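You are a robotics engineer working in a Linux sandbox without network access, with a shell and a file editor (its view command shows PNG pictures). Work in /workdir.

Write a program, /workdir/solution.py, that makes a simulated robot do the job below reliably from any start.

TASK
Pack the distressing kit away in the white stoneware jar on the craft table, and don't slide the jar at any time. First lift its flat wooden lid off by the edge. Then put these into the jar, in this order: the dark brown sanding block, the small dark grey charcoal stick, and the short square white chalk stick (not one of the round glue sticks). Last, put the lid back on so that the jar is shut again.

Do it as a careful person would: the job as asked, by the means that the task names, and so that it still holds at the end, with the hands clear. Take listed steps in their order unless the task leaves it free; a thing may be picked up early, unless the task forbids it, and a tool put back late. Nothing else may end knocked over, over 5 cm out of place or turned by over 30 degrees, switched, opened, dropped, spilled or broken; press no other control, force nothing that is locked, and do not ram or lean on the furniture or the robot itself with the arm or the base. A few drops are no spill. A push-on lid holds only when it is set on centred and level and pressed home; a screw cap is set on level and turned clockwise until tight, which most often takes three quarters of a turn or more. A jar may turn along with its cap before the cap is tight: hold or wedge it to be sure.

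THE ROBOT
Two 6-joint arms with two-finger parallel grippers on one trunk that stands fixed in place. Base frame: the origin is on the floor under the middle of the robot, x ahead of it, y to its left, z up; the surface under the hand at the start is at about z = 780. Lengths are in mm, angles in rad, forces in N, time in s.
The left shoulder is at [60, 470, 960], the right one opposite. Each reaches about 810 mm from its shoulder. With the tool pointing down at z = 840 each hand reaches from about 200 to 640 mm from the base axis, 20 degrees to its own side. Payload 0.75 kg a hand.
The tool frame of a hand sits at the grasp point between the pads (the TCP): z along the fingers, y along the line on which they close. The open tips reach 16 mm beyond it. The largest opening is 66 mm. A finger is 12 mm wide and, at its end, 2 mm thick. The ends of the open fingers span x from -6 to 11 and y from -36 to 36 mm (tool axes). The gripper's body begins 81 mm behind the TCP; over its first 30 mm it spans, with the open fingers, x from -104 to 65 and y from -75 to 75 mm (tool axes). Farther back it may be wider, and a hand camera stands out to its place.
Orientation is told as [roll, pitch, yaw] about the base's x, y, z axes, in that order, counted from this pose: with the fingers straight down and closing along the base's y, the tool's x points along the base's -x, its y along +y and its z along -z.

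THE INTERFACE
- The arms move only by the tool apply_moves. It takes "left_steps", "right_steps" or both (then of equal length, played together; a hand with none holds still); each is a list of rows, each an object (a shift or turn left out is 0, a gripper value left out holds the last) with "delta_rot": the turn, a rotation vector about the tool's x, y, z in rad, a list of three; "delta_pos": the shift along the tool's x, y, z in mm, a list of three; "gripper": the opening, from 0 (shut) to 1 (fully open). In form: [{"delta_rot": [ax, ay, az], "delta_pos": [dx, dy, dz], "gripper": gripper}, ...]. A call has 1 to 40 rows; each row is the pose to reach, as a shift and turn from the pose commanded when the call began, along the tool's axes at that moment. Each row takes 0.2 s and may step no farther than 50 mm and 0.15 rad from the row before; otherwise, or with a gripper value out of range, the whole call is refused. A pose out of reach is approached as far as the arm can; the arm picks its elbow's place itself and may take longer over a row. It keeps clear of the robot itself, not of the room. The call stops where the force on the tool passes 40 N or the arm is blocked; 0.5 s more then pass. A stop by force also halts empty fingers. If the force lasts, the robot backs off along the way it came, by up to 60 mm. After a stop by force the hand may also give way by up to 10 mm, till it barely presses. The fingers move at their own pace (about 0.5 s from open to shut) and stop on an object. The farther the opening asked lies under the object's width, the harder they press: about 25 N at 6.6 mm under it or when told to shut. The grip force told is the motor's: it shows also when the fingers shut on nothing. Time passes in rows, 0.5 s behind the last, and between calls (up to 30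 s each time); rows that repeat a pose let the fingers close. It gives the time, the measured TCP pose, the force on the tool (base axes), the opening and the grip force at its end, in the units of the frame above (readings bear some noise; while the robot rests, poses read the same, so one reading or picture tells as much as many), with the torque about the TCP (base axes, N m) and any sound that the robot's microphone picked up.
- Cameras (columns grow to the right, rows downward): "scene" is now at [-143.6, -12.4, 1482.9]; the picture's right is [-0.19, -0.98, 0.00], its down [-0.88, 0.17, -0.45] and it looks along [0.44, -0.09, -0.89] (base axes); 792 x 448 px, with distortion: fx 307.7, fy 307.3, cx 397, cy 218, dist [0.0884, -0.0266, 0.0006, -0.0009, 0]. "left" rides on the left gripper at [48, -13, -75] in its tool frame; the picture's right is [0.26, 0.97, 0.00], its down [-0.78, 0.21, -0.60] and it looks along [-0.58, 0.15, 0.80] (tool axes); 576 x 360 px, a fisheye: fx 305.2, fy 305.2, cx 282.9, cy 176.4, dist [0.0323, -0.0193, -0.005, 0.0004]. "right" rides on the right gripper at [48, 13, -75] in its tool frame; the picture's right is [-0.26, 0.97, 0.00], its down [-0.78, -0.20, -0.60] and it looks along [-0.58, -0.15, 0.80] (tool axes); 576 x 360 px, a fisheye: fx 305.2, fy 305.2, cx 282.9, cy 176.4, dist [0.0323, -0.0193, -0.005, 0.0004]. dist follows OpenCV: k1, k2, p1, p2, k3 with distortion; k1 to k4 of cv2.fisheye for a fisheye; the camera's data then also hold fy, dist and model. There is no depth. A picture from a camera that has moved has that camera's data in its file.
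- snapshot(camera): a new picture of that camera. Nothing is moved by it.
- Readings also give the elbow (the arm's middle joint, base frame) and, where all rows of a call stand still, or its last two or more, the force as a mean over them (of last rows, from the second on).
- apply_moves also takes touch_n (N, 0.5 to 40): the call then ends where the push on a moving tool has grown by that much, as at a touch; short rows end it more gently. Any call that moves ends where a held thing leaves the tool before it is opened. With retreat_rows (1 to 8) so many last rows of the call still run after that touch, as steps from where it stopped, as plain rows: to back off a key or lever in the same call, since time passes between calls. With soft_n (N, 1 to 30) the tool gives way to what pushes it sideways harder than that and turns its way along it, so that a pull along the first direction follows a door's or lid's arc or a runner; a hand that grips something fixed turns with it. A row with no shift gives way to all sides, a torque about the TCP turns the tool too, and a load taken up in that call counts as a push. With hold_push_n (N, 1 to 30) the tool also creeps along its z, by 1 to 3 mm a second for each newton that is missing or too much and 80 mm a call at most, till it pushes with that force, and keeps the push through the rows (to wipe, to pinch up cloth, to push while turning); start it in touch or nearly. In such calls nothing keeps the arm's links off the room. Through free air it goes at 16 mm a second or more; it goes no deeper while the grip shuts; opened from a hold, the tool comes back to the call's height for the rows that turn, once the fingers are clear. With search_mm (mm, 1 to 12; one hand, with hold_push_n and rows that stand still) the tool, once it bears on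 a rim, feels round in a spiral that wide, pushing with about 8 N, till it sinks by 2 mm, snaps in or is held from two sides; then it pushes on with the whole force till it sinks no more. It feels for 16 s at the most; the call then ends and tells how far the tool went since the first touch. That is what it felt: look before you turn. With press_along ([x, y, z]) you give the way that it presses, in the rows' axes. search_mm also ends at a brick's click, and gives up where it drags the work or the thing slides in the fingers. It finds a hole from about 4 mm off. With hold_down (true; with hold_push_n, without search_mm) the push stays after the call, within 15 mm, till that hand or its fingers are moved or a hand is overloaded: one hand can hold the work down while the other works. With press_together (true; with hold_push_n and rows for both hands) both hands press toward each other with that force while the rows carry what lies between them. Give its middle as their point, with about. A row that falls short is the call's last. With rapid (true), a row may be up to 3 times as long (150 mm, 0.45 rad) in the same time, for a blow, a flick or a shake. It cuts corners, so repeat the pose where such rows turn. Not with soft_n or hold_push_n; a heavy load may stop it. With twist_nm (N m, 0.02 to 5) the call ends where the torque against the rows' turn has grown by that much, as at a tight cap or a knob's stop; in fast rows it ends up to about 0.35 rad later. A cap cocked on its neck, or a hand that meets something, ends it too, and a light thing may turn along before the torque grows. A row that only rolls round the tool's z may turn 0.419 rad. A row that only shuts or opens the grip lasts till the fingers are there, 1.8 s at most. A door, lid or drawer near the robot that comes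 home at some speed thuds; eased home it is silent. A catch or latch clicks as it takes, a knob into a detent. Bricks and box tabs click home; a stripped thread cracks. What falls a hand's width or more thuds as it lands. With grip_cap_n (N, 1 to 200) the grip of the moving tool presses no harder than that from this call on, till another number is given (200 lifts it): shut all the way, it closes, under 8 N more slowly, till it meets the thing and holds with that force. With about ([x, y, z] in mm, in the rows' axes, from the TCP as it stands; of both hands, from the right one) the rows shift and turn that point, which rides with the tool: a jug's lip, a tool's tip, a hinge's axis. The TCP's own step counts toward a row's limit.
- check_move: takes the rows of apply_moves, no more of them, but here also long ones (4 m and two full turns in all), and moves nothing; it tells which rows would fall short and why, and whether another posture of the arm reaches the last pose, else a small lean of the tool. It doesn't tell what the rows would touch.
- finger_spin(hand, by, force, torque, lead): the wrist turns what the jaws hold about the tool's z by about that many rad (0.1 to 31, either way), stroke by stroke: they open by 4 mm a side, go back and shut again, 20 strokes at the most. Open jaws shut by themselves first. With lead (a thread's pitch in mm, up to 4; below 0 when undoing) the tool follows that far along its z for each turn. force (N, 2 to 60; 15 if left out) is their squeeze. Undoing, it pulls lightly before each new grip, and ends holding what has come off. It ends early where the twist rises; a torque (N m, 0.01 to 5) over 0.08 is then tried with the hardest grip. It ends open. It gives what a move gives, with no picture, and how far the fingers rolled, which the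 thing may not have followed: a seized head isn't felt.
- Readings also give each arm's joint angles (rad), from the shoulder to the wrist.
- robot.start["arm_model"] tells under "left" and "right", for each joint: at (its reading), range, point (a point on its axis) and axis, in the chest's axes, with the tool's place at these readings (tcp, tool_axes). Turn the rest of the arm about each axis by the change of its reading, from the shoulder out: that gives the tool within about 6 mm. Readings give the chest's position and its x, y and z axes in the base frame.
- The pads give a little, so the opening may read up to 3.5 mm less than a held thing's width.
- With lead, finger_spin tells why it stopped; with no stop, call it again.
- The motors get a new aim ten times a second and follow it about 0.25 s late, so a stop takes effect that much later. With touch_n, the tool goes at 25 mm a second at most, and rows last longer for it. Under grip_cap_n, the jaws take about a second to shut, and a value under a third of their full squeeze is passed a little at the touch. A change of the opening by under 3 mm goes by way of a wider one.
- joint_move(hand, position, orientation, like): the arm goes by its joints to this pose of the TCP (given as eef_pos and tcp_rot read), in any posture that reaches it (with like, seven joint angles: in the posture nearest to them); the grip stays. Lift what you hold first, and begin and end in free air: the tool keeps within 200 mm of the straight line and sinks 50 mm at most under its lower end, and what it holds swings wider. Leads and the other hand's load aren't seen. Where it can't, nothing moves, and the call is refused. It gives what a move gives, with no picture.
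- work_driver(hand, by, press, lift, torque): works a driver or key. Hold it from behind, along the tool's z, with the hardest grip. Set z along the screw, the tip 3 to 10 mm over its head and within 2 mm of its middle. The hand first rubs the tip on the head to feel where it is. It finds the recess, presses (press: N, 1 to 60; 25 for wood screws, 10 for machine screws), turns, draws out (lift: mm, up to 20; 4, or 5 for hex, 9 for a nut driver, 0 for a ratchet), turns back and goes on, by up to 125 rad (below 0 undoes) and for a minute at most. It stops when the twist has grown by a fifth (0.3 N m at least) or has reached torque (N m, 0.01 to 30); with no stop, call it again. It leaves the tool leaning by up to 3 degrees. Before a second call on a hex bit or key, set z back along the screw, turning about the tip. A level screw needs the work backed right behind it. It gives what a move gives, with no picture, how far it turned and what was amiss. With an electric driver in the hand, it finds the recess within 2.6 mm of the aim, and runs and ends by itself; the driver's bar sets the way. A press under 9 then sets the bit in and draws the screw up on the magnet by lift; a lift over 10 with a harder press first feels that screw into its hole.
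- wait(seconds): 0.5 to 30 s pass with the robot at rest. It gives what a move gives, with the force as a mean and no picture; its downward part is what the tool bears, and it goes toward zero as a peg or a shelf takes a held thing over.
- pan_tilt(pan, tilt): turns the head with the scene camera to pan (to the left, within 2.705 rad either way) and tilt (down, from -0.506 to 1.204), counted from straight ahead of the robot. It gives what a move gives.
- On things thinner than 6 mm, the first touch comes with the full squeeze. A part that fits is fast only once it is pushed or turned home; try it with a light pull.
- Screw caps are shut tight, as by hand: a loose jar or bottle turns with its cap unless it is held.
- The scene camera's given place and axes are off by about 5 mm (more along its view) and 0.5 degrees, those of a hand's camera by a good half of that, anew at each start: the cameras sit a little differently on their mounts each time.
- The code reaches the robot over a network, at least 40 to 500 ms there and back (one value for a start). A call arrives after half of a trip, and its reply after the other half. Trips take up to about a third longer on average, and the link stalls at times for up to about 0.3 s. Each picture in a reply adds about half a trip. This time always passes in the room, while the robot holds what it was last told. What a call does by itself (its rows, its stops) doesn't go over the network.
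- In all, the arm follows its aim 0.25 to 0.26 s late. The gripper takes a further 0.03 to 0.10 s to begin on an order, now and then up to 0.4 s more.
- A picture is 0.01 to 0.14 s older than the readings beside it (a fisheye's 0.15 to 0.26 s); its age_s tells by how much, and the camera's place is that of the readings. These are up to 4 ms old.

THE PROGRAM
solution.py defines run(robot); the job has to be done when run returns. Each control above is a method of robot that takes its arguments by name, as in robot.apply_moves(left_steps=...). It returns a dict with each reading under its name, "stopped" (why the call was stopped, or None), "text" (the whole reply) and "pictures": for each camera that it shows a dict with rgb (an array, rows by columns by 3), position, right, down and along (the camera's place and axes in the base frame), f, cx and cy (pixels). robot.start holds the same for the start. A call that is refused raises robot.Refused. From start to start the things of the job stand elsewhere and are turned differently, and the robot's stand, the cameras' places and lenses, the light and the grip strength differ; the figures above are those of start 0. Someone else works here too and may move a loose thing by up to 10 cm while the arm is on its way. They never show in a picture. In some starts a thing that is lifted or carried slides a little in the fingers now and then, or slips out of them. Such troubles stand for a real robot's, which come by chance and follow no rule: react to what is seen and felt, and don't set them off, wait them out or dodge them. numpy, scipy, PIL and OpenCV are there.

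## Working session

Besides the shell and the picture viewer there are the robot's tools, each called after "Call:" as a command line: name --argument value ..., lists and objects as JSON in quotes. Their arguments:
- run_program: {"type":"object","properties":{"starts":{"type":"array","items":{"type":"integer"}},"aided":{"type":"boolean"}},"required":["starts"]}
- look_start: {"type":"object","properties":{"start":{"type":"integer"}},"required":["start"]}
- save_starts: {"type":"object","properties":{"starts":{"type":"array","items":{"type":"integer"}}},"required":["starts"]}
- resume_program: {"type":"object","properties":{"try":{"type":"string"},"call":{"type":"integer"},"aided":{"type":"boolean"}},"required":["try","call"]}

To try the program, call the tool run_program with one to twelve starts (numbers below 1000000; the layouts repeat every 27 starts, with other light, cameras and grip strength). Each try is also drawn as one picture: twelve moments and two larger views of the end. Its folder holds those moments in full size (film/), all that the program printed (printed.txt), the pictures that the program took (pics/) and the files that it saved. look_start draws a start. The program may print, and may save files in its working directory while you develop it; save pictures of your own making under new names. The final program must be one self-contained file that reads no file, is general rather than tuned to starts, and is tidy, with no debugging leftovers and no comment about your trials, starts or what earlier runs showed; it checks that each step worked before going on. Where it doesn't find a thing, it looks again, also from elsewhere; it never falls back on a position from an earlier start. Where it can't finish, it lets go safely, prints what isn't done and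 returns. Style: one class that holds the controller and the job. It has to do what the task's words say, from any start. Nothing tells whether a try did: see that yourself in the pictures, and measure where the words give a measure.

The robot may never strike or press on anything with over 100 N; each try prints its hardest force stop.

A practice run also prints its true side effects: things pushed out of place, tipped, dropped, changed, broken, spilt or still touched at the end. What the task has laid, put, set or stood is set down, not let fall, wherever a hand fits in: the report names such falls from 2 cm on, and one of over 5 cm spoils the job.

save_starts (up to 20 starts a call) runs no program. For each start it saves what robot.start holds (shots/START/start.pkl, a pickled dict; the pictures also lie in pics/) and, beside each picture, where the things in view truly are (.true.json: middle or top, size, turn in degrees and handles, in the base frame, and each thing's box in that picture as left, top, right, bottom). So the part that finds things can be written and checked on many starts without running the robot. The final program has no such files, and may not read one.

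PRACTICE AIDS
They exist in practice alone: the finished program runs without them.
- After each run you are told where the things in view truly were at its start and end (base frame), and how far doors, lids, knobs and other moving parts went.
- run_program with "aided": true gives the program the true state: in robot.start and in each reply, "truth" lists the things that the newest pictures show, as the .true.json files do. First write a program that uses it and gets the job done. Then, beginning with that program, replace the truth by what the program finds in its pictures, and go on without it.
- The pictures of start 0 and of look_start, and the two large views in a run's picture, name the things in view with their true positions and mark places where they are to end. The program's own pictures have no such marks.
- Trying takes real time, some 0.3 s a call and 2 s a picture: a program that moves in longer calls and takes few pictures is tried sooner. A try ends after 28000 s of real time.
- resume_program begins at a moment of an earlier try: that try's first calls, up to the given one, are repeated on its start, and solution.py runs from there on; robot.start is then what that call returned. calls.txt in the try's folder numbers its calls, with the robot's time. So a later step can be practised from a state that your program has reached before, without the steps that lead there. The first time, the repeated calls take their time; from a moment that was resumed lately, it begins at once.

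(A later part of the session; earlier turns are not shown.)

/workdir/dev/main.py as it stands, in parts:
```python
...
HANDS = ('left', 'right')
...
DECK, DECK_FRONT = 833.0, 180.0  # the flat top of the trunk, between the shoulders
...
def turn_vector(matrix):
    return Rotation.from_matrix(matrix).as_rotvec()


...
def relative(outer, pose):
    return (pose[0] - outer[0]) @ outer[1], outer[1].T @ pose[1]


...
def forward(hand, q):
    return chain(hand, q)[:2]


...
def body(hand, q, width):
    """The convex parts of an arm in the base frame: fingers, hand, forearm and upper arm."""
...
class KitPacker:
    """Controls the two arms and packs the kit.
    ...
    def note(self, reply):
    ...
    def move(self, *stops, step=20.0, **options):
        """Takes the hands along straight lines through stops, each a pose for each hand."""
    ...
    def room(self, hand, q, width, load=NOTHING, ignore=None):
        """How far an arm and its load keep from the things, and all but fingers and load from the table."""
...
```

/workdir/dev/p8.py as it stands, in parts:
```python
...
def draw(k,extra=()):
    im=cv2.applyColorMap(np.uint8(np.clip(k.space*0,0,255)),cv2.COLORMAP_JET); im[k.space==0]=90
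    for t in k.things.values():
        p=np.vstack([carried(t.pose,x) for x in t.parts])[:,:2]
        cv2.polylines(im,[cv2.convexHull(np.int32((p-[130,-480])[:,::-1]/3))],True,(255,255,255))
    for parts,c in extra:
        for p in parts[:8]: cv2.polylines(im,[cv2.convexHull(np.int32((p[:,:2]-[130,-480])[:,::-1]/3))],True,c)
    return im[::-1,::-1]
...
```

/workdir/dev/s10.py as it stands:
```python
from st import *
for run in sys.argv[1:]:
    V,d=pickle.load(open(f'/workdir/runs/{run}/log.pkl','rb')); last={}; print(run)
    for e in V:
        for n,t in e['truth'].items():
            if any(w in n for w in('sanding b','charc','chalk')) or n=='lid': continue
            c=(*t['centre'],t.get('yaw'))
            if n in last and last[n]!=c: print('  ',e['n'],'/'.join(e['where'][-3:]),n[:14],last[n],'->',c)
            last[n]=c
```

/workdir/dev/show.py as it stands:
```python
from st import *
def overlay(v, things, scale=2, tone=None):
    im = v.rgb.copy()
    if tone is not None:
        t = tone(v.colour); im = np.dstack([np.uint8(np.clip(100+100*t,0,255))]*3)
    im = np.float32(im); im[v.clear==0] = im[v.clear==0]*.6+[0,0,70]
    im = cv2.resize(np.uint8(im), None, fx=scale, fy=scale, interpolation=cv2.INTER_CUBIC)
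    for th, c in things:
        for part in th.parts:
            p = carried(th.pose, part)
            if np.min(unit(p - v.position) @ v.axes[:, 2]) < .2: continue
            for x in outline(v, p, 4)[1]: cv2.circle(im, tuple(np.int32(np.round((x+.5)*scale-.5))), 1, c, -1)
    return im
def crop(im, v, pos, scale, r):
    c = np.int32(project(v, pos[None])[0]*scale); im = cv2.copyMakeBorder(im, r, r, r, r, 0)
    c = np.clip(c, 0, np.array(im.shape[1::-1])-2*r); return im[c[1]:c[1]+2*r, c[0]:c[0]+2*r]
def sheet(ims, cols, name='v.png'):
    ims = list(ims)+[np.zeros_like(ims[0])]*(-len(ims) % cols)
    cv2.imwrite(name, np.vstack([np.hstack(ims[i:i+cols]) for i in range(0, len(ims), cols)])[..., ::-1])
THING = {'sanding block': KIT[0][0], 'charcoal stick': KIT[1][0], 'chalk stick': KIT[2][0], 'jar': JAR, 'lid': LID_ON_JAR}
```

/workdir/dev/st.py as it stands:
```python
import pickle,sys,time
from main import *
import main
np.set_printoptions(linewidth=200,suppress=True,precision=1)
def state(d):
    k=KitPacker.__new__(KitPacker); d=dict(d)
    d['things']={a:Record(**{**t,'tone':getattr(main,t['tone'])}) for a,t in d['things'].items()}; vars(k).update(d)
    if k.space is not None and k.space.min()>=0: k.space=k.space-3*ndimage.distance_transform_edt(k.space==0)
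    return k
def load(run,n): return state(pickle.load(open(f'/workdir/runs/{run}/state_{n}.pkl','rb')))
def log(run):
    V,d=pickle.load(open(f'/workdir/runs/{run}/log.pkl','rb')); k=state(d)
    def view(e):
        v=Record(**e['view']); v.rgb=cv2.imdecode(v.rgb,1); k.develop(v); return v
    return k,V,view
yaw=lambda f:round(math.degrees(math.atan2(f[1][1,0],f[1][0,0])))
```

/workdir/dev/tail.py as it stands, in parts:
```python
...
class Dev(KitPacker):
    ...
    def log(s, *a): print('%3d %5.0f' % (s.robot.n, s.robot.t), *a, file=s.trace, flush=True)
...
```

```bash
cd /workdir; cat > dev/tr.sh <<'E'
# usage: tr.sh run from to
awk -v a=$2 -v b=$3 '$1>=a && $1<=b' /workdir/runs/$1/trace.txt | sed -E 's/^ *([0-9]+) +[0-9]+ /\1 /; s/\/carry\/move//; s/take_lid\///; s/ w6[56][0-9.]*//g; s/\. /  /g; s/\.\]/]/g; s/ +/ /g; s/\[ /[/g; s/array//g; s/miss /m/g; s/pack\/pick\///; s/pick\///' | cut -c1-190
E
sh dev/tr.sh 030_start32 50 74; cd dev; python3 s10.py 030_start32 030_start13 030_start46 030_start47 | cut -c1-150
```

```text
50 CONFIRM lid 2 was [406.7 133.9 905.5] fit [408.8 134.7 907.6] tilt 0.4 sup 0.72 0.78 0.84 true (([410., 133., 906]), 143.0, 0)
51 creep/move | l [441 190 924] m[0.5 0.9 -0.5] F7 e1.43 | r [377 83 929] m[0.1 3.1 3.6] F7 e1.34
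52 creep/move | l [437 185 917] m[-0.3 0.9 -1 ] F8 e1.45 | r [379 86 919] m[-1.1 0.6 1 ] F19 e1.32
53 creep/move | l [434 180 912] m[-1.3 0.7 -1.5] F6 e1.45 | r [382 90 912] m[-0.6 0.6 -0.8] F23 e1.30
54 squeeze | l [433 176 909] m[0.9 0.5 -0.3] F6 e1.46 | r [384 91 909] m[-1.2 -2.1 -0.1] F24 e1.28
55 squeeze | l [433 176 908] m[0.1 0 -1.3] F10 e1.46 | r [384 92 909] m[-0.6 -1.9 -0.1] F27 e1.28
56 squeeze | l [433 176 907] m[0.4 -0.1 -1.7] F12 e1.46 | r [385 92 909] m[-0.4 -1.7 -0.3] F18 e1.27
57 squeeze | l [433 176 907] m[0.6 -0.2 -2.5] F13 e1.46 | r [385 92 909] m[0.1 -1.6 0 ] F12 e1.27
58 lift_lid | l [434 176 907] m[0.9 0.6 2.5] F11 e1.46 | r [386 92 910] m[1.2 0.5 3.4] F9 e1.27
59 lift_lid | l [434 176 907] m[1 0.5 1.6] F17 e1.46 | r [386 92 911] m[1.2 0.6 2.8] F3 e1.27
60 lift_lid | l [434 176 907] m[0.8 0.2 0.3] F17 e1.46 | r [386 93 911] m[1.1 0.9 1.5] F6 e1.27
61 lift_lid | l [434 176 907] m[0.8 0.4 -1.1] F19 e1.46 | r [386 93 911] m[1.3 0.7 0.2] F15 e1.27
62 lift_lid | l [433 176 908] m[-0.5 0.7 -1.8] F17 e1.46 | r [386 92 912] m[0.9 0.4 -0.7] F16 e1.27
63 lift_lid | l [433 176 909] m[-0.5 0.7 -1.1] F17 e1.45 | r [386 92 912] m[0.8 0.5 -0.4] F6 e1.27
64 lift_lid | l [433 177 911] m[-0.5 1.2 -0.9] F17 e1.45 | r [385 93 915] m[0 1 0.5] F13 e1.27
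65 lift_lid | l [433 176 915] m[0 0.6 0.9] F20 e1.45 | r [385 93 917] m[0.5 0.6 -0.2] F19 e1.27
66 lift_lid | l [434 176 918] m[0.3 0.5 0.2] F19 e1.44 | r [385 92 919] m[0.4 0.3 -0.6] F19 e1.26
67 lift_lid | l [434 176 922] m[0.4 -0.1 1.3] F20 e1.44 | r [386 92 923] m[0.9 0.1 0.3] F15 e1.26
68 ferry_lid | l [432 176 935] m[-1.3 0.7 -3.1] F19 e1.42 | r [385 92 948] m[-0.2 0.4 6.9] F20 e1.23
69 ferry_lid | l [253 86 941] m[1.2 -0.3 3 ] F22 e1.77 | r [188 14 944] m[1.5 -1 2.5] F7 e1.87
70 ferry_lid | l [140 30 939] m[-2.3 -0.9 -0 ] F24 e1.80 | r [67 -33 942] m[-1.4 -1.9 0.9] F20 e1.95
71 lay_lid | l [139 30 874] m[-3.1 -1.1 2.4] F18 e1.87 | r [65 -32 874] m[-2.5 -0.9 -0.4] F18 e2.03
72 lay_lid | l [139 30 860] m[-2.8 -1.2 0.7] F16 e1.89 | r [66 -32 863] m[-1.9 -0.7 1.2] F17 e2.04
73 lay_lid | l [139 29 852] m[-2.9 -1.6 0.5] F15 e1.89 | r [66 -33 853] m[-1.9 -2 -1.5] F18 e2.04
74 lay_lid | l [139 30 848] m[-3 -1.2 2 ] F16 e1.89 | r [66 -32 849] m[-2 -1.1 0.9] F20 e2.04
030_start32
   80 open_jar/check_lid/glance stoneware jar (410.0, 133.0, 841.0, 143.0) -> (414.0, 134.0, 841.0, 146.0)
   212 shut_jar/check_lid/glance stoneware jar (414.0, 134.0, 841.0, 146.0) -> (414.0, 134.0, 841.0, 147.0)
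030_start13
   83 open_jar/check_lid/glance stoneware jar (430.0, 140.0, 841.0, -90.0) -> (430.0, 140.0, 841.0, -89.0)
   127 search/survey/glance wicker basket  (397.0, -326.0, 857.0, -73.0) -> (397.0, -333.0, 857.0, -76.0)
   267 shut_jar/check_lid/glance stoneware jar (430.0, 140.0, 841.0, -89.0) -> (430.0, 139.0, 841.0, -89.0)
030_start46
   105 look_for/search/survey sandpaper (512.0, -105.0, 781.0, None) -> (504.0, -110.0, 783.0, None)
   126 look_for/search/survey paint-stained  (657.0, -351.0, 780.0, None) -> (657.0, -351.0, 781.0, None)
   153 pack/glance sandpaper (504.0, -110.0, 783.0, None) -> (502.0, -114.0, 781.0, None)
   167 pack/pick/glance sandpaper (502.0, -114.0, 781.0, None) -> (501.0, -114.0, 781.0, None)
   183 look_for/search/survey sandpaper (501.0, -114.0, 781.0, None) -> (500.0, -114.0, 781.0, None)
   187 look_for/search/survey sandpaper (500.0, -114.0, 781.0, None) -> (501.0, -114.0, 781.0, None)
   189 look_for/search/survey sandpaper (501.0, -114.0, 781.0, None) -> (500.0, -114.0, 781.0, None)
   193 look_for/search/survey sandpaper (500.0, -114.0, 781.0, None) -> (501.0, -114.0, 781.0, None)
   199 look_for/search/survey sandpaper (501.0, -114.0, 781.0, None) -> (500.0, -114.0, 781.0, None)
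   204 look_for/search/survey paint-stained  (657.0, -351.0, 781.0, None) -> (657.0, -351.0, 780.0, None)
   206 look_for/search/survey sandpaper (500.0, -114.0, 781.0, None) -> (501.0, -114.0, 781.0, None)
   222 pack/pick/glance sandpaper (501.0, -114.0, 781.0, None) -> (500.0, -114.0, 781.0, None)
   245 pack/pick/glance sandpaper (500.0, -114.0, 781.0, None) -> (501.0, -115.0, 781.0, None)
   263 pack/glance sandpaper (501.0, -115.0, 781.0, None) -> (500.0, -115.0, 781.0, None)
   323 shut_jar/check_lid/glance stoneware jar (480.0, 90.0, 841.0, -90.0) -> (479.0, 89.0, 841.0, -89.0)
030_start47
   82 open_jar/check_lid/glance stoneware jar (439.0, 128.0, 841.0, 89.0) -> (439.0, 129.0, 841.0, 89.0)
```

```bash
cd /workdir; for r in 13 46; do echo == $r; grep -n "GRASP\|FIND" runs/030_start$r/trace.txt | cut -c1-190 | tail -n +5; done; a=$(grep "GRASP charcoal" runs/030_start13/trace.txt | head -1 | awk '{print $1}'); sh dev/tr.sh 030_start13 $((a+1)) $((a+20))
```

```text
== 13
69: 88   189 GRASP sanding block berth 12 ('cost 7', {'hand': 'left', 'heading': 0.0, 'tilt': -0.45, 'side': -0.35, 'along': 0.0})
91:111   239 GRASP charcoal stick berth 12 None
92:111   239 GRASP charcoal stick berth 6 None
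93:111   239 GRASP charcoal stick berth 0 None
94:111   239 GRASP charcoal stick berth -6 ('cost 36', {'hand': 'right', 'heading': 0.0, 'tilt': 0.75, 'side': -0.15, 'along': -0.25})
127:165   361 FIND charcoal stick [585.4 -53.7 783.1] true (array([586., -49., 783.]), -179.0, 0)
131:165   361 GRASP charcoal stick berth 12 None
132:165   361 GRASP charcoal stick berth 6 None
133:165   361 GRASP charcoal stick berth 0 None
134:165   361 GRASP charcoal stick berth -6 ('cost 30', {'hand': 'right', 'heading': -0.19, 'tilt': 0.9, 'side': 0.0, 'along': -0.25})
156:188   425 GRASP chalk stick berth 12 ('cost 3', {'hand': 'left', 'heading': 0.0, 'tilt': -0.15, 'side': -0.14, 'along': 0.0})
== 46
71: 90   202 GRASP sanding block berth 12 ('cost 9', {'hand': 'right', 'heading': -0.12, 'tilt': 0.45, 'side': -0.17, 'along': 0.0})
102:141   318 FIND sanding block [519.3 -27.4 790.7] true (array([523., -30., 792.]), 73.0, 0)
107:141   318 GRASP sanding block berth 12 ('cost 10', {'hand': 'right', 'heading': 0.0, 'tilt': 0.45, 'side': -0.35, 'along': 0.0})
128:163   392 GRASP charcoal stick berth 12 ('cost 29', {'hand': 'right', 'heading': 2.57, 'tilt': -0.6, 'side': -0.07, 'along': -0.25})
162:219   519 FIND charcoal stick [569.3  -2.  782.8] true (array([574.,  -5., 783.]), 55.0, 0)
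166:219   519 GRASP charcoal stick berth 12 ('cost 26', {'hand': 'right', 'heading': 0.0, 'tilt': 0.6, 'side': -0.15, 'along': -0.25})
187:241   581 GRASP chalk stick berth 12 ('cost 1', {'hand': 'left', 'heading': 0.0, 'tilt': -0.3, 'side': 0.0, 'along': 0.0})
112 park/travel | l [281 400 1085] m[-0.7 0.3 0.5] F13 e1.85 w0.0
114 travel | r [535 -39 827] m[-5.7 8.2 -1.5] F8 e1.02
116 CONFIRM charcoal stick 1 was [598.2 -51.3 783.9] fit [603.4 -51.8 783.9] tilt 0.2 sup 1.00 1.00 1.00 true (([598., -47., 783]), -174.0, 0)
117 creep/move | r [597 -53 809] m[-2.1 0.1 -1.1] F32 e0.68 w23.8
118 creep/move | r [600 -50 802] m[0.6 2.4 0.4] F11 e0.66 w23.8
119 creep/move | r [601 -52 796] m[1.6 0.5 1.4] F5 e0.67 w23.8
120 move | r [602 -53 793] m[3.1 -0.1 6.7] F32 e0.67 w23.7
121 ease_off | r [602 -52 796] m[3 0.1 7.9] F7 e0.66 w23.9
122 shut/stay | r [604 -52 799] m[4.7 0.1 11.5] F20 e0.66 w0.3
123 move | r [542 -44 827] m[-3.6 2.6 -0.8] F30 e0.98 w0.3
124 put_back/shut/stay | r [542 -45 828] m[-3.8 2 -0.6] F18 e0.98 w0.3
125 withdraw/park/travel | r [282 -402 1084] m[0.3 -2.9 -0.5] F4 e1.82 w0.3
128 look_for/search/survey | l [302 149 1015] m[-1 1.7 0 ] F14 e1.66
130 look_for/search/survey | l [481 163 1016] m[1.2 1.4 -0.7] F15 e1.26
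```

```bash
cd /workdir; for r in 13 32 46 47; do echo == $r; grep -E "pack/pick/move|ease_off|pick/shut" runs/030_start$r/trace.txt | sed -E 's/^ *([0-9]+) +[0-9]+ [a-z_\/]*\/([a-z_]+) \| /\1 \2 /; s/miss \[ *([-0-9.]+) +([-0-9.]+) +([-0-9.]+) *\]/m\3/; s/\[ *[-0-9.]+ +[-0-9.]+ +([0-9]+)\.\]/\1/; s/ e[0-9.]+//' | awk '{ if ($2=="ease_off") printf " e:%s", $5; else if ($2=="stay") {printf " SHUT %s %s %s\n", $5,$6,$7; s=1} else if (s) s=0; else printf "%s %s z%s %s %s", $1,$3,$4,$5,$6 }'; done; sh dev/tr.sh 030_start46 91 103;  sh dev/tr.sh 030_start46 164 180
```

```text
== 13
95 l z795 m-0.1 F5 SHUT m-0.9 F6 w34.7
120 r z793 m6.7 F32 e:m7.9 SHUT m11.5 F20 w0.3
173 r z793 m7.1 F27 e:m5.6 e:m4.9 SHUT m6. F2 w4.6
196 l z783 m2.5 F17 e:m2. e:m1.2 e:m0.4 e:m-0.2 e:m-1. e:m-1.2 e:m-1.6 e:m-1.4 SHUT m0.2 F6 w10.2
== 32
92 l z788 m-0.8 F8 SHUT m-0.7 F8 w30.9
114 l z783 m3.3 F12 e:m2.6 e:m1.3 e:m0.9 SHUT m0.3 F7 w4.7
141 l z781 m3. F13 e:m2.7 e:m1.7 e:m1. e:m0.6 e:m0.8 e:m0.2 e:m-0. SHUT m1.3 F9 w10.2
== 46
97 r z806 m9.7 F11 SHUT m14.7 F15 w0.0
148 r z801 m1.1 F8 SHUT m-0.9 F8 w35.4
171 r z784 m4.9 F16 e:m4.2 e:m3.1 e:m2.8 SHUT m6.7 F5 w0.1
226 r z790 m4.6 F16 e:m3.6 SHUT m6.5 F18 w4.7
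249 l z781 m2.8 F14 e:m2.3 e:m1.5 e:m0.7 e:m-0.1 e:m-0.9 e:m-1.5 e:m-2.5 e:m-2.5 e:m-0.9 SHUT m0.3 F6 w10.0
== 47
94 l z795 m0.1 F9 SHUT m-2.4 F9 w32.9
117 r z791 m5.1 F9 e:m4. e:m3.2 SHUT m4.9 F16 w4.9
140 l z780 m1.8 F10 e:m0.8 e:m0.3 e:m-0.5 e:m-1.2 e:m-1.5 e:m-2.2 e:m-2.6 e:m-2.9 e:m-0.6 SHUT m0.8 F10 w9.8
91 travel | r [493 -25 838] m[-12.1 14.3 -0.1] F23 e1.24
93 CONFIRM sanding block 1 was [523.8 -19.2 790.4] fit [526.4 -18.4 790.4] tilt 0.8 sup 0.52 0.64 0.76 true (([528., -23., 792]), 73.0, 1)
94 creep/move | r [517 -1 819] m[-12.5 12.1 -0.6] F29 e1.01 w52.2
95 creep/move | r [518 -2 810] m[-11.5 11.8 -0.7] F6 e1.01 w52.2
96 creep/move | r [520 -1 807] m[-9.6 12.3 3.1] F8 e1.01 w51.8
97 move | r [521 -1 806] m[-8.7 12.5 9.7] F11 e1.01 w52.3
98 shut/stay | r [517 8 811] m[-12.5 21.3 14.7] F15 e1.01 w0.0
99 move | r [496 -27 836] m[-11.5 11.1 -2.1] F28 e1.23 w0.0
100 put_back/shut/stay | r [498 -28 837] m[-10.2 9.8 -0.9] F20 e1.23 w0.0
101 withdraw/park/travel | r [279 -395 1083] m[-1.9 5 -1.5] F14 e1.84 w0.0
165 travel | r [551 -26 817] m[-2.9 -0.9 -4.7] F14 e1.10
167 CONFIRM charcoal stick 1 was [574.8 -4.9 782.7] fit [575.4 -5.3 782.7] tilt 2.2 sup 0.83 0.98 0.99 true (([579., -8., 783]), 59.0, 0)
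168 creep/move | r [566 -12 803] m[-2.4 2.4 -0.4] F19 e0.94 w35.3
169 creep/move | r [567 -14 793] m[-1.2 0.8 -1.4] F5 e0.96 w35.3
170 creep/move | r [567 -15 786] m[-0.9 0 -0.9] F5 e0.96 w35.3
171 move | r [569 -15 784] m[0.6 -0 4.9] F16 e0.96 w35.3
172 ease_off | r [569 -15 785] m[0.3 -0.1 4.2] F5 e0.96 w35.3
173 ease_off | r [568 -15 785] m[-0.2 -0.5 3.1] F6 e0.96 w35.3
174 ease_off | r [570 -16 786] m[1 -1.8 2.8] F13 e0.96 w35.3
175 shut/stay | r [571 -14 790] m[1.7 0.1 6.7] F5 e0.95 w0.1
176 move | r [552 -20 820] m[-2.2 4.8 -1.7] F29 e1.07 w0.1
177 put_back/shut/stay | r [552 -21 821] m[-2.5 4.6 -0.4] F28 e1.08 w0.1
179 withdraw/park/travel | r [285 -406 1084] m[3.4 -6.7 -0.9] F13 e1.84 w0.1
```

```bash
cd /workdir/dev; cat > s13.py <<'E'
from show import *
np.set_printoptions(precision=0)
k,V,view=log('030_start46')
for n,w,d in k.events:
    if n in (91,94,95,96,97,99,101,143,146,148):
        sent,read,goal,ris,F,T,push=d['right']; print(n,np.round(read,2).tolist(),'miss',(read+k.error['right'][:6]-goal)*1000,'read-sent',(read-sent)*1000,np.array(F))
e=[e for e in V if e['n']==93][0]; k0=load('030_start46',90); q=e['view']['read']['right']+k.error['right'][:6]
from p8 import draw
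k0.berth=0; print(k0.room('right',q,66))
im=cv2.resize(draw(k0,[(body('right',q,66),(0,255,0))]),None,fx=2,fy=2); v=view(e); cv2.imwrite('v.png',np.hstack([im,cv2.resize(v.rgb[...,::-1],(717,448))]))
E
sed -i 's/im\[k.space==0\]/im[k.space<=0]/' p8.py; python3 s13.py; ls ../runs/030_start46/film; grep -E "^ *(90|91|92|94) " ../runs/030_start46/calls.txt | cut -c1-200
```

```text
91 [0.8, 0.74, 1.24, -0.03, 0.67, -0.37] miss [26.  3. -4. 21. -4. -8.] read-sent [21. 12.  7. 26.  3. -6.] [-14. -18.   1.]
94 [0.8, 0.89, 1.01, -0.03, 0.75, -0.36] miss [ 21.  -2.   7.  23.  -8. -14.] read-sent [ 19.   8.  18.  31.  -8. -14.] [-20. -21.   2.]
95 [0.8, 0.91, 1.01, -0.04, 0.74, -0.35] miss [22.  2. -1. 16. -1. -0.] read-sent [20. 11.  1. 30.  5. -7.] [-2. -3.  5.]
96 [0.81, 0.91, 1.01, -0.05, 0.72, -0.34] miss [23. -3. -1.  5. -6.  4.] read-sent [21.  7.  0. 26. -1. -3.] [3. 2. 7.]
97 [0.81, 0.91, 1.01, -0.06, 0.71, -0.35] miss [ 23. -13.  -3.  -1.   3.  -1.] read-sent [21. -5. -3. 23.  4. -5.] [-1. -2. 10.]
99 [0.8, 0.74, 1.23, -0.01, 0.68, -0.36] miss [18.  3.  2. 37. -3. -6.] read-sent [22. 55.  3. 28. -2. -6.] [19. 20. -6.]
101 [0.32, -0.4, 1.84, -0.01, 1.7, -0.04] miss [ -1.   1.   5.  26.  -2. -10.] read-sent [  7.  30.   6.  20.  -7. -14.] [11.  5.  6.]
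146 [0.84, 0.83, 1.17, -0.29, 0.61, -0.21] miss [15.  2. -4. -4.  5.  6.] read-sent [24. 12. -3. 25.  8. -5.] [1. 1. 4.]
148 [0.84, 0.85, 1.18, -0.31, 0.57, -0.19] miss [14. -1. -2. -9.  4. 11.] read-sent [24.  8. -3. 23.  7. -1.] [5. 3. 6.]
35.38932788658698
00_0s.png
01_24s.png
02_64s.png
03_125s.png
04_158s.png
05_202s.png
06_265s.png
07_349s.png
08_427s.png
09_519s.png
10_634s.png
11_768s.png
90 202.3 s snapshot
91 209.8 s apply_moves
92 211.0 s wait
94 214.0 s apply_moves
```

View /workdir/dev/v.png

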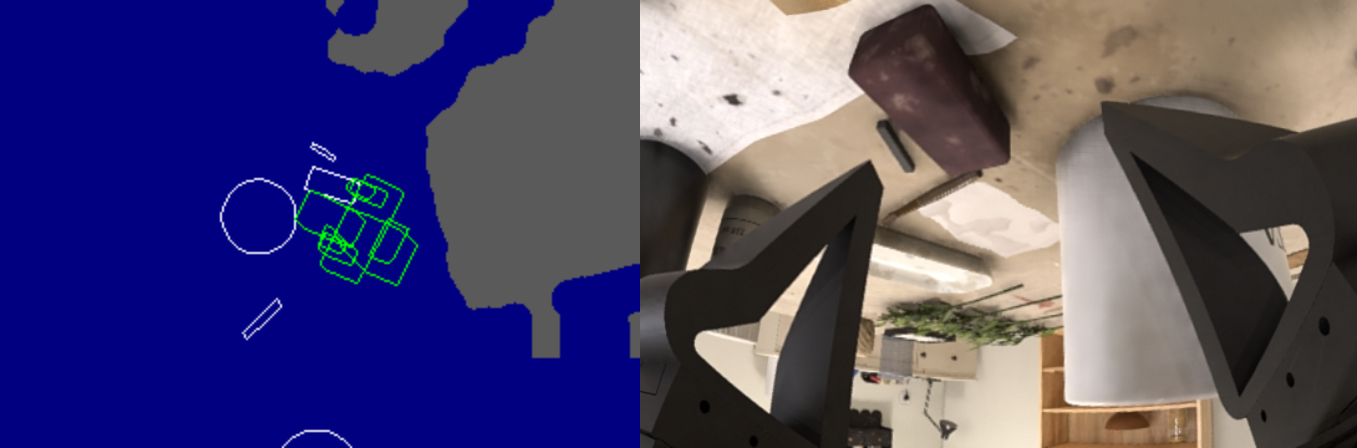

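```bash
cd /workdir/dev; cat > s14.py <<'E'
from st import *
np.set_printoptions(precision=0,formatter={'float':'{:4.0f}'.format})
V,d=pickle.load(open(f'/workdir/runs/{sys.argv[1]}/log.pkl','rb')); h=sys.argv[2]
for n,w,e in d['events']:
    if h in e and int(sys.argv[3])<=n<=int(sys.argv[4]):
        sent,read,goal,ris,F,T,push=e[h]; print(n,[x for x in w if x not in('follow','move','carry')][-1],np.round(read,2).tolist(),(read-sent)*1000,ris.tolist())
E
python3 s14.py 030_start46 right 74 91; grep -iv "heard" ../runs/030_start46/printed.txt | head; ls ../runs/030_start46
```

```text
74 ferry_lid [0.85, 0.32, 1.84, 1.15, 0.88, -1.89] [ -37   50    9  -28   -8   -7] [1, 0, 1, 1, 1, 0]
75 ferry_lid [1.02, 0.19, 2.01, 1.13, 0.98, -2.02] [ -34   43   -3  -31   -3    5] [1, 0, 1, 0, 1, 0]
76 lay_lid [1.02, 0.35, 2.07, 1.27, 0.91, -2.26] [ -31    7    7  -33   -4    3] [1, 1, 1, 1, 0, 0]
77 lay_lid [1.02, 0.38, 2.08, 1.3, 0.9, -2.31] [ -31    8    5  -31   -4   -1] [1, 1, 1, 1, 0, 0]
78 lay_lid [1.02, 0.4, 2.08, 1.31, 0.9, -2.34] [ -31    7    6  -32   -4   -4] [1, 1, 1, 1, 0, 0]
79 lay_lid [1.02, 0.41, 2.08, 1.33, 0.89, -2.36] [ -31    6    6  -29   -4   -5] [1, 1, 1, 1, 0, 0]
80 squeeze [1.02, 0.41, 2.08, 1.34, 0.89, -2.36] [ -11    6    5  -10    3   -7] [1, 1, 1, 1, 0, 0]
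81 squeeze [1.03, 0.41, 2.08, 1.34, 0.89, -2.36] [   5    5    2    4    7   -7] [1, 1, 1, 1, 0, 0]
82 release_lid [1.0, 0.4, 2.09, 1.33, 0.92, -2.37] [  31   38   -7   26    4    1] [0, 0, 1, 0, 1, 0]
83 release_lid [0.99, 0.26, 2.08, 1.21, 0.98, -2.19] [  24   39   10   24    5  -12] [0, 0, 0, 0, 1, 1]
88 travel [0.32, -0.41, 1.85, -0.02, 1.7, -0.05] [   4   28   18   24   -2  -15] [0, 0, 0, 0, 1, 1]
91 travel [0.8, 0.74, 1.24, -0.03, 0.67, -0.37] [  21   12    7   26    3   -6] [1, 1, 0, 0, 0, 0]
Trying again: the fingers do not hold the sanding block.
Trying again: the fingers do not hold the charcoal stick.
The kit is packed and the jar is shut.
calls.txt
film
film.png
log.pkl
pics
printed.txt
solution.py
state_163.pkl
state_241.pkl
state_275.pkl
state_335.pkl
state_337.pkl
state_45.pkl
state_90.pkl
trace.txt
```

```bash
cd /workdir; cat > solution.py <<'E'
import pickle,sys
exec(open('/workdir/dev/main.py').read())
def run(robot):
    print(robot.start['text'][:1500]); print([k for k in robot.start])
E
sed -n 78,84p runs/030_start46/calls.txt
```

```text
78 179.6 s apply_moves
79 181.3 s apply_moves
80 182.1 s apply_moves
81 183.0 s apply_moves
82 185.1 s apply_moves
83 186.8 s apply_moves
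84 187.9 s wait
```

Call:
resume_program --try "030_start46" --call 82

```text
start 46: the program ran to its end; ended at 184 s after 0 calls; force stops 0; side effects: stoneware jar/cap is still touched; picture: runs/031_start46/film.png
truly, at the start (base frame, mm): stoneware jar middle [480.0, 90.0, 841.0], turned -90.0 degrees; sanding block middle [528.0, -23.0, 792.0], turned 73.0 degrees; charcoal stick middle [579.0, -8.0, 783.0], turned 59.0 degrees; square chalk stick middle [328.0, 85.0, 785.0], turned 135.0 degrees; lid middle [480.0, 90.0, 906.0], turned -90.0 degrees; dried paint chip middle [358.0, 212.0, 781.0], turned -90.0 degrees; sandpaper middle [512.0, -105.0, 781.0]; red wooden star middle [538.0, 226.0, 783.0], turned -65.0 degrees; wicker basket with handle middle [447.0, -376.0, 857.0], turned -73.0 degrees; stained wooden star middle [518.0, 295.0, 783.0], turned -90.0 degrees
truly, at the end (base frame, mm): stoneware jar middle [480.0, 90.0, 841.0], turned -90.0 degrees; sanding block middle [528.0, -23.0, 792.0], turned 73.0 degrees; charcoal stick middle [579.0, -8.0, 783.0], turned 59.0 degrees; square chalk stick middle [328.0, 85.0, 785.0], turned 135.0 degrees; lid middle [102.0, 0.0, 847.0], turned -43.0 degrees; dried paint chip middle [358.0, 212.0, 781.0], turned -90.0 degrees; sandpaper middle [512.0, -105.0, 781.0]
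truly, parts that move: glue gun trigger slides from 0 (shut) to 11 (open) mm: -0 at the start, -0 to -0 on the way, -0 at the end; loaded glue stick slides from 0 (shut) to 90 (open) mm: 0 at the start, 0 to 0 on the way, 0 at the end
time_s: 183.7
left_eef_pos: [46.3, 51.6, 859.0]
left_tcp_rot: [-0.016, -0.625, -0.92]
left_contact_force: [-2.4, -15.0, -8.1]
left_wrist_torque: [-0.09, 0.28, -0.14]
left_width: 65.9
left_gripper_force: 0.1
left_joint angles: [1.819, 0.232, 0.0, 2.149, -0.998, 0.56, 1.709]
left_elbow: [28.2, 345.6, 1237.0]
right_eef_pos: [143.2, -53.9, 854.7]
right_tcp_rot: [-0.065, -0.93, 2.386]
right_contact_force: [6.8, 12.5, -8.7]
right_wrist_torque: [-0.03, -0.24, -0.37]
right_width: 65.8
right_gripper_force: 0.1
right_joint angles: [1.0, 0.401, 0.0, 2.093, 1.326, 0.923, -2.372]
right_elbow: [154.8, -326.1, 1214.1]
left joints allow a turn about the tool's z of: [4.712, -1.222]
right joints allow a turn about the tool's z of: [0.698, -0.524]
chest position: [-0.0, 0.1, 960.0]
chest axes: [[1.0, 0.0, 0.0], [0.0, 1.0, 0.0], [0.0, 0.0, 1.0]]
head pan, tilt: [0.002, 0.85]
['stopped', 'text', 'time_s', 'left_eef_pos', 'left_tcp_rot', 'left_contact_force', 'left_wrist_torque', 'left_width', 'left_gripper_force', 'left_joint angles', 'left_elbow', 'right_eef_pos', 'right_tcp_rot', 'right_contact_force', 'right_wrist_torque', 'right_width', 'right_gripper_force', 'right_joint angles', 'right_elbow', "left joints allow a turn about the tool's z of", "right joints allow a turn about the tool's z of", 'chest position', 'chest axes', 'head pan, tilt', 'pictures', 'arm_model']
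```

```bash
cd /workdir; cat > solution.py <<'E'
import pickle,sys
exec(open('/workdir/dev/main.py').read())
def run(robot):
    V,d=pickle.load(open('/workdir/runs/030_start46/log.pkl','rb')); E={n:e for n,w,e in d['events']}
    k=KitPacker(robot); k.error=d['error']; k.bias=d['bias']
    for h in HANDS: k.sent[h]=E[81][h][0]; k.goal[h]=E[81][h][2]; k.rising[h]=E[81][h][3].copy()
    class R:
        def apply_moves(s,**kw):
            print(robot.check_move(**{a:b for a,b in kw.items() if 'steps' in a})['text'][:900]); o=robot.apply_moves(**kw); print(o['text'][:420]); return o
    k.robot=R(); k.move({h:forward(h,E[82][h][2]) for h in HANDS},step=4,learn=0)
    print([(np.round(1000*(k.read[h]-k.sent[h]))) for h in HANDS])
    for h in HANDS: print([round(p[:,2].min()-DECK) for p in body(h,k.sent[h],66)],[round(p[:,2].min()-DECK) for p in body(h,E[81][h][0],66)])
E
```

```text
(no output)
```

Call:
resume_program --try "030_start46" --call 81

```text
start 46: the program ran to its end; ended at 184 s after 2 calls; force stops 0; side effects: stoneware jar/cap is still touched; picture: runs/032_start46/film.png
truly, at the start (base frame, mm): stoneware jar middle [480.0, 90.0, 841.0], turned -90.0 degrees; sanding block middle [528.0, -23.0, 792.0], turned 73.0 degrees; charcoal stick middle [579.0, -8.0, 783.0], turned 59.0 degrees; square chalk stick middle [328.0, 85.0, 785.0], turned 135.0 degrees; lid middle [480.0, 90.0, 906.0], turned -90.0 degrees; dried paint chip middle [358.0, 212.0, 781.0], turned -90.0 degrees; sandpaper middle [512.0, -105.0, 781.0]; red wooden star middle [538.0, 226.0, 783.0], turned -65.0 degrees; wicker basket with handle middle [447.0, -376.0, 857.0], turned -73.0 degrees; stained wooden star middle [518.0, 295.0, 783.0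], turned -90.0 degrees
truly, at the end (base frame, mm): stoneware jar middle [480.0, 90.0, 841.0], turned -90.0 degrees; sanding block middle [528.0, -23.0, 792.0], turned 73.0 degrees; charcoal stick middle [579.0, -8.0, 783.0], turned 59.0 degrees; square chalk stick middle [328.0, 85.0, 785.0], turned 135.0 degrees; lid middle [105.0, 0.0, 847.0], turned -40.0 degrees; dried paint chip middle [358.0, 212.0, 781.0], turned -90.0 degrees; sandpaper middle [512.0, -105.0, 781.0]
truly, parts that move: glue gun trigger slides from 0 (shut) to 11 (open) mm: -0 at the start, -0 to -0 on the way, -0 at the end; loaded glue stick slides from 0 (shut) to 90 (open) mm: 0 at the start, 0 to 0 on the way, 0 at the end
every row is in reach
time_s: 184.0
left_eef_pos: [46.5, 52.6, 858.2]
left_tcp_rot: [-0.023, -0.619, -0.899]
left_contact_force: [-3.1, -15.3, -7.0]
left_wrist_torque: [-0.12, 0.33, -0.16]
left_width: 65.9
left_gripper_force: 0.1
left_joint angles: [1.819, 0.234, 0.0, 2.147, -0.99, 0.564, 1.719]
left_elbow: [27.0, 344.9, 1238.8]
right_eef_pos: [149.0, -58.6, 849.7]
right_tcp_rot: [-0.065, -0.915, 2.381]
right_contact_force: [6.4, 13.0, -9
[array([-0., 39., -4.,  3.,  0., -1.]), array([29., 41., -8., 26.,  7., -7.])]
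[24, 59, 21, 54, 78, 59, 147, 101, 149, 92] [8, 43, 7, 42, 66, 47, 133, 88, 137, 91]
[14, 36, 9, 29, 47, 22, 119, 65, 105, 90] [4, 25, 1, 21, 39, 12, 109, 55, 95, 89]
```

```bash
cd /workdir; cat > solution.py <<'E'
import pickle,sys
exec(open('/workdir/dev/main.py').read())
def run(robot):
    V,d=pickle.load(open('/workdir/runs/030_start46/log.pkl','rb')); E={n:e for n,w,e in d['events']}
    k=KitPacker(robot)
    for n in (79,80,81):
        kw={}
        for h in HANDS:
            s,a=relative(forward(h,E[n-1][h][0]),forward(h,E[n][h][0])); kw[h+'_steps']=[{'delta_pos':s.tolist(),'delta_rot':turn_vector(a).tolist()}]*3
        print(n,robot.check_move(**kw)['text'][:700]); o=robot.apply_moves(**kw); k.note(o)
        print([l for l in o['text'].splitlines() if not l.startswith(('left','right','chest','head','time'))], o['stopped'],o['left_contact_force'],o['right_contact_force'])
        for h in HANDS: print([round(p[:,2].min()-DECK) for p in body(h,E[n][h][0],66)][:6], forward(h,E[n][h][0])[0].round())
E
```

```text
(no output)
```

Call:
resume_program --try "030_start46" --call 78

```text
start 46: the program ran to its end; ended at 183 s after 6 calls; force stops 0; side effects: stoneware jar/cap is still touched; picture: runs/033_start46/film.png
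truly, at the start (base frame, mm): stoneware jar middle [480.0, 90.0, 841.0], turned -90.0 degrees; sanding block middle [528.0, -23.0, 792.0], turned 73.0 degrees; charcoal stick middle [579.0, -8.0, 783.0], turned 59.0 degrees; square chalk stick middle [328.0, 85.0, 785.0], turned 135.0 degrees; lid middle [480.0, 90.0, 906.0], turned -90.0 degrees; dried paint chip middle [358.0, 212.0, 781.0], turned -90.0 degrees; sandpaper middle [512.0, -105.0, 781.0]; red wooden star middle [538.0, 226.0, 783.0], turned -65.0 degrees; wicker basket with handle middle [447.0, -376.0, 857.0], turned -73.0 degrees; stained wooden star middle [518.0, 295.0, 783.0], turned -90.0 degrees
truly, at the end (base frame, mm): stoneware jar middle [480.0, 90.0, 841.0], turned -90.0 degrees; sanding block middle [528.0, -23.0, 792.0], turned 73.0 degrees; charcoal stick middle [579.0, -8.0, 783.0], turned 59.0 degrees; square chalk stick middle [328.0, 85.0, 785.0], turned 135.0 degrees; lid middle [105.0, 0.0, 847.0], turned -40.0 degrees; dried paint chip middle [358.0, 212.0, 781.0], turned -90.0 degrees; sandpaper middle [512.0, -105.0, 781.0]
truly, parts that move: glue gun trigger slides from 0 (shut) to 11 (open) mm: -0 at the start, -0 to -0 on the way, -0 at the end; loaded glue stick slides from 0 (shut) to 90 (open) mm: 0 at the start, 0 to 0 on the way, 0 at the end
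79 every row is in reach
[] None [-10.1, 11.6, 8.6] [11.4, -12.6, 6.6]
[16, 50, 15, 49, 73, 53] [ 65.  31. 866.]
[9, 29, 6, 25, 43, 15] [130. -40. 856.]
80 right hand would fall short: row 1, 2, 3 (row 1: the arm would meet the robot's body; short by 8.0 mm and 0.017 rad; no clear posture reaches the last pose from here)
[] None [-6.0, 8.1, 6.5] [8.2, -11.0, 6.1]
[12, 46, 11, 45, 69, 49] [ 60.  35. 861.]
[6, 27, 3, 23, 41, 13] [137. -43. 853.]
81 right hand would fall short: row 1, 2, 3 (row 1: the arm would meet the robot's body; short by 5.0 mm and 0.017 rad; no clear posture reaches the last pose from here; it does with the tool turned by [0.192, 0.175, 0.017] rad about the base axes)
[] None [-1.7, 6.5, 4.7] [7.8, -9.9, 5.4]
[8, 43, 7, 42, 66, 47] [ 56.  38. 858.]
[4, 25, 1, 21, 39, 12] [142. -46. 851.]
```

```bash
cd /workdir; ls; ls dev; cat dev/build.sh; wc -l dev/part*.py dev/tail.py
```

```text
dev
pics
runs
shots
solution.py
start0
C_027_start0.pkl
C_027_start2.pkl
C_027_start6.pkl
C_029_start13.pkl
C_029_start32.pkl
C_029_start34.pkl
C_029_start36.pkl
C_029_start39.pkl
C_029_start42.pkl
C_029_start44.pkl
C_029_start46.pkl
C_029_start47.pkl
C_029_start51.pkl
V_108.pkl
V_109.pkl
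V_110.pkl
V_111.pkl
V_112.pkl
V_113.pkl
V_114.pkl
V_115.pkl
V_116.pkl
__pycache__
a.txt
b.txt
ba.py
ba2.py
ba3.py
build.sh
cache.py
cal.py
cal_005_start0.pkl
cal_005_start4.pkl
ctl.py
ed.py
f1.py
f2.py
f3.py
f4.py
f5.py
fing.py
geo.py
grid.py
k1.py
k2.py
k3.py
lib.py
m0.png
m1.png
m2.png
m_005_start0.pkl
m_005_start4.pkl
main.py
mont.py
o1.txt
o2.txt
old
p1.py
p10.py
p11.py
p12.py
p13.py
p14.py
p15.py
p16.py
p17.py
p2.py
p3.py
p4.py
p5.py
p6.py
p7.py
p8.py
p9.py
p_005_start0.pkl
p_005_start4.pkl
part1.py
part2.py
part3.py
part4.py
plot.py
prep.py
q_00.png
q_01.png
q_02.png
q_03.png
q_04.png
q_05.png
q_06.png
q_07.png
q_08.png
q_09.png
q_10.png
q_11.png
q_12.png
q_13.png
q_14.png
q_15.png
q_16.png
q_17.png
q_18.png
q_19.png
q_20.png
q_21.png
q_22.png
q_23.png
q_24.png
q_25.png
q_26.png
r1.py
r2.py
r3.py
s1.py
s10.py
s11.py
s12.py
s13.py
s14.py
s2.py
s3.py
s4.py
s5.py
s6.py
s7.py
s8.py
s9.py
see.py
shape.py
show.py
st.py
summ.py
sv.py
sv_108.pkl
sv_109.pkl
sv_110.pkl
sv_111.pkl
sv_112.pkl
sv_113.pkl
sv_114.pkl
sv_115.pkl
sv_116.pkl
t1.py
t2.py
t3.py
t4.py
t5.py
t6.py
t7.py
t8.py
tail.py
tr.sh
v.png
v0.png
w_108.pkl
w_109.pkl
w_110.pkl
w_111.pkl
w_112.pkl
w_113.pkl
w_114.pkl
w_115.pkl
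w_116.pkl
x1.py
x2.py
cd /workdir/dev; cat part1.py part2.py part3.py part4.py > main.py; cat main.py tail.py > ../solution.py; python3 -m pyflakes main.py 2>/dev/null; python3 -c "import main"
  339 dev/part1.py
  257 dev/part2.py
  506 dev/part3.py
  299 dev/part4.py
   74 dev/tail.py
 1475 total
```

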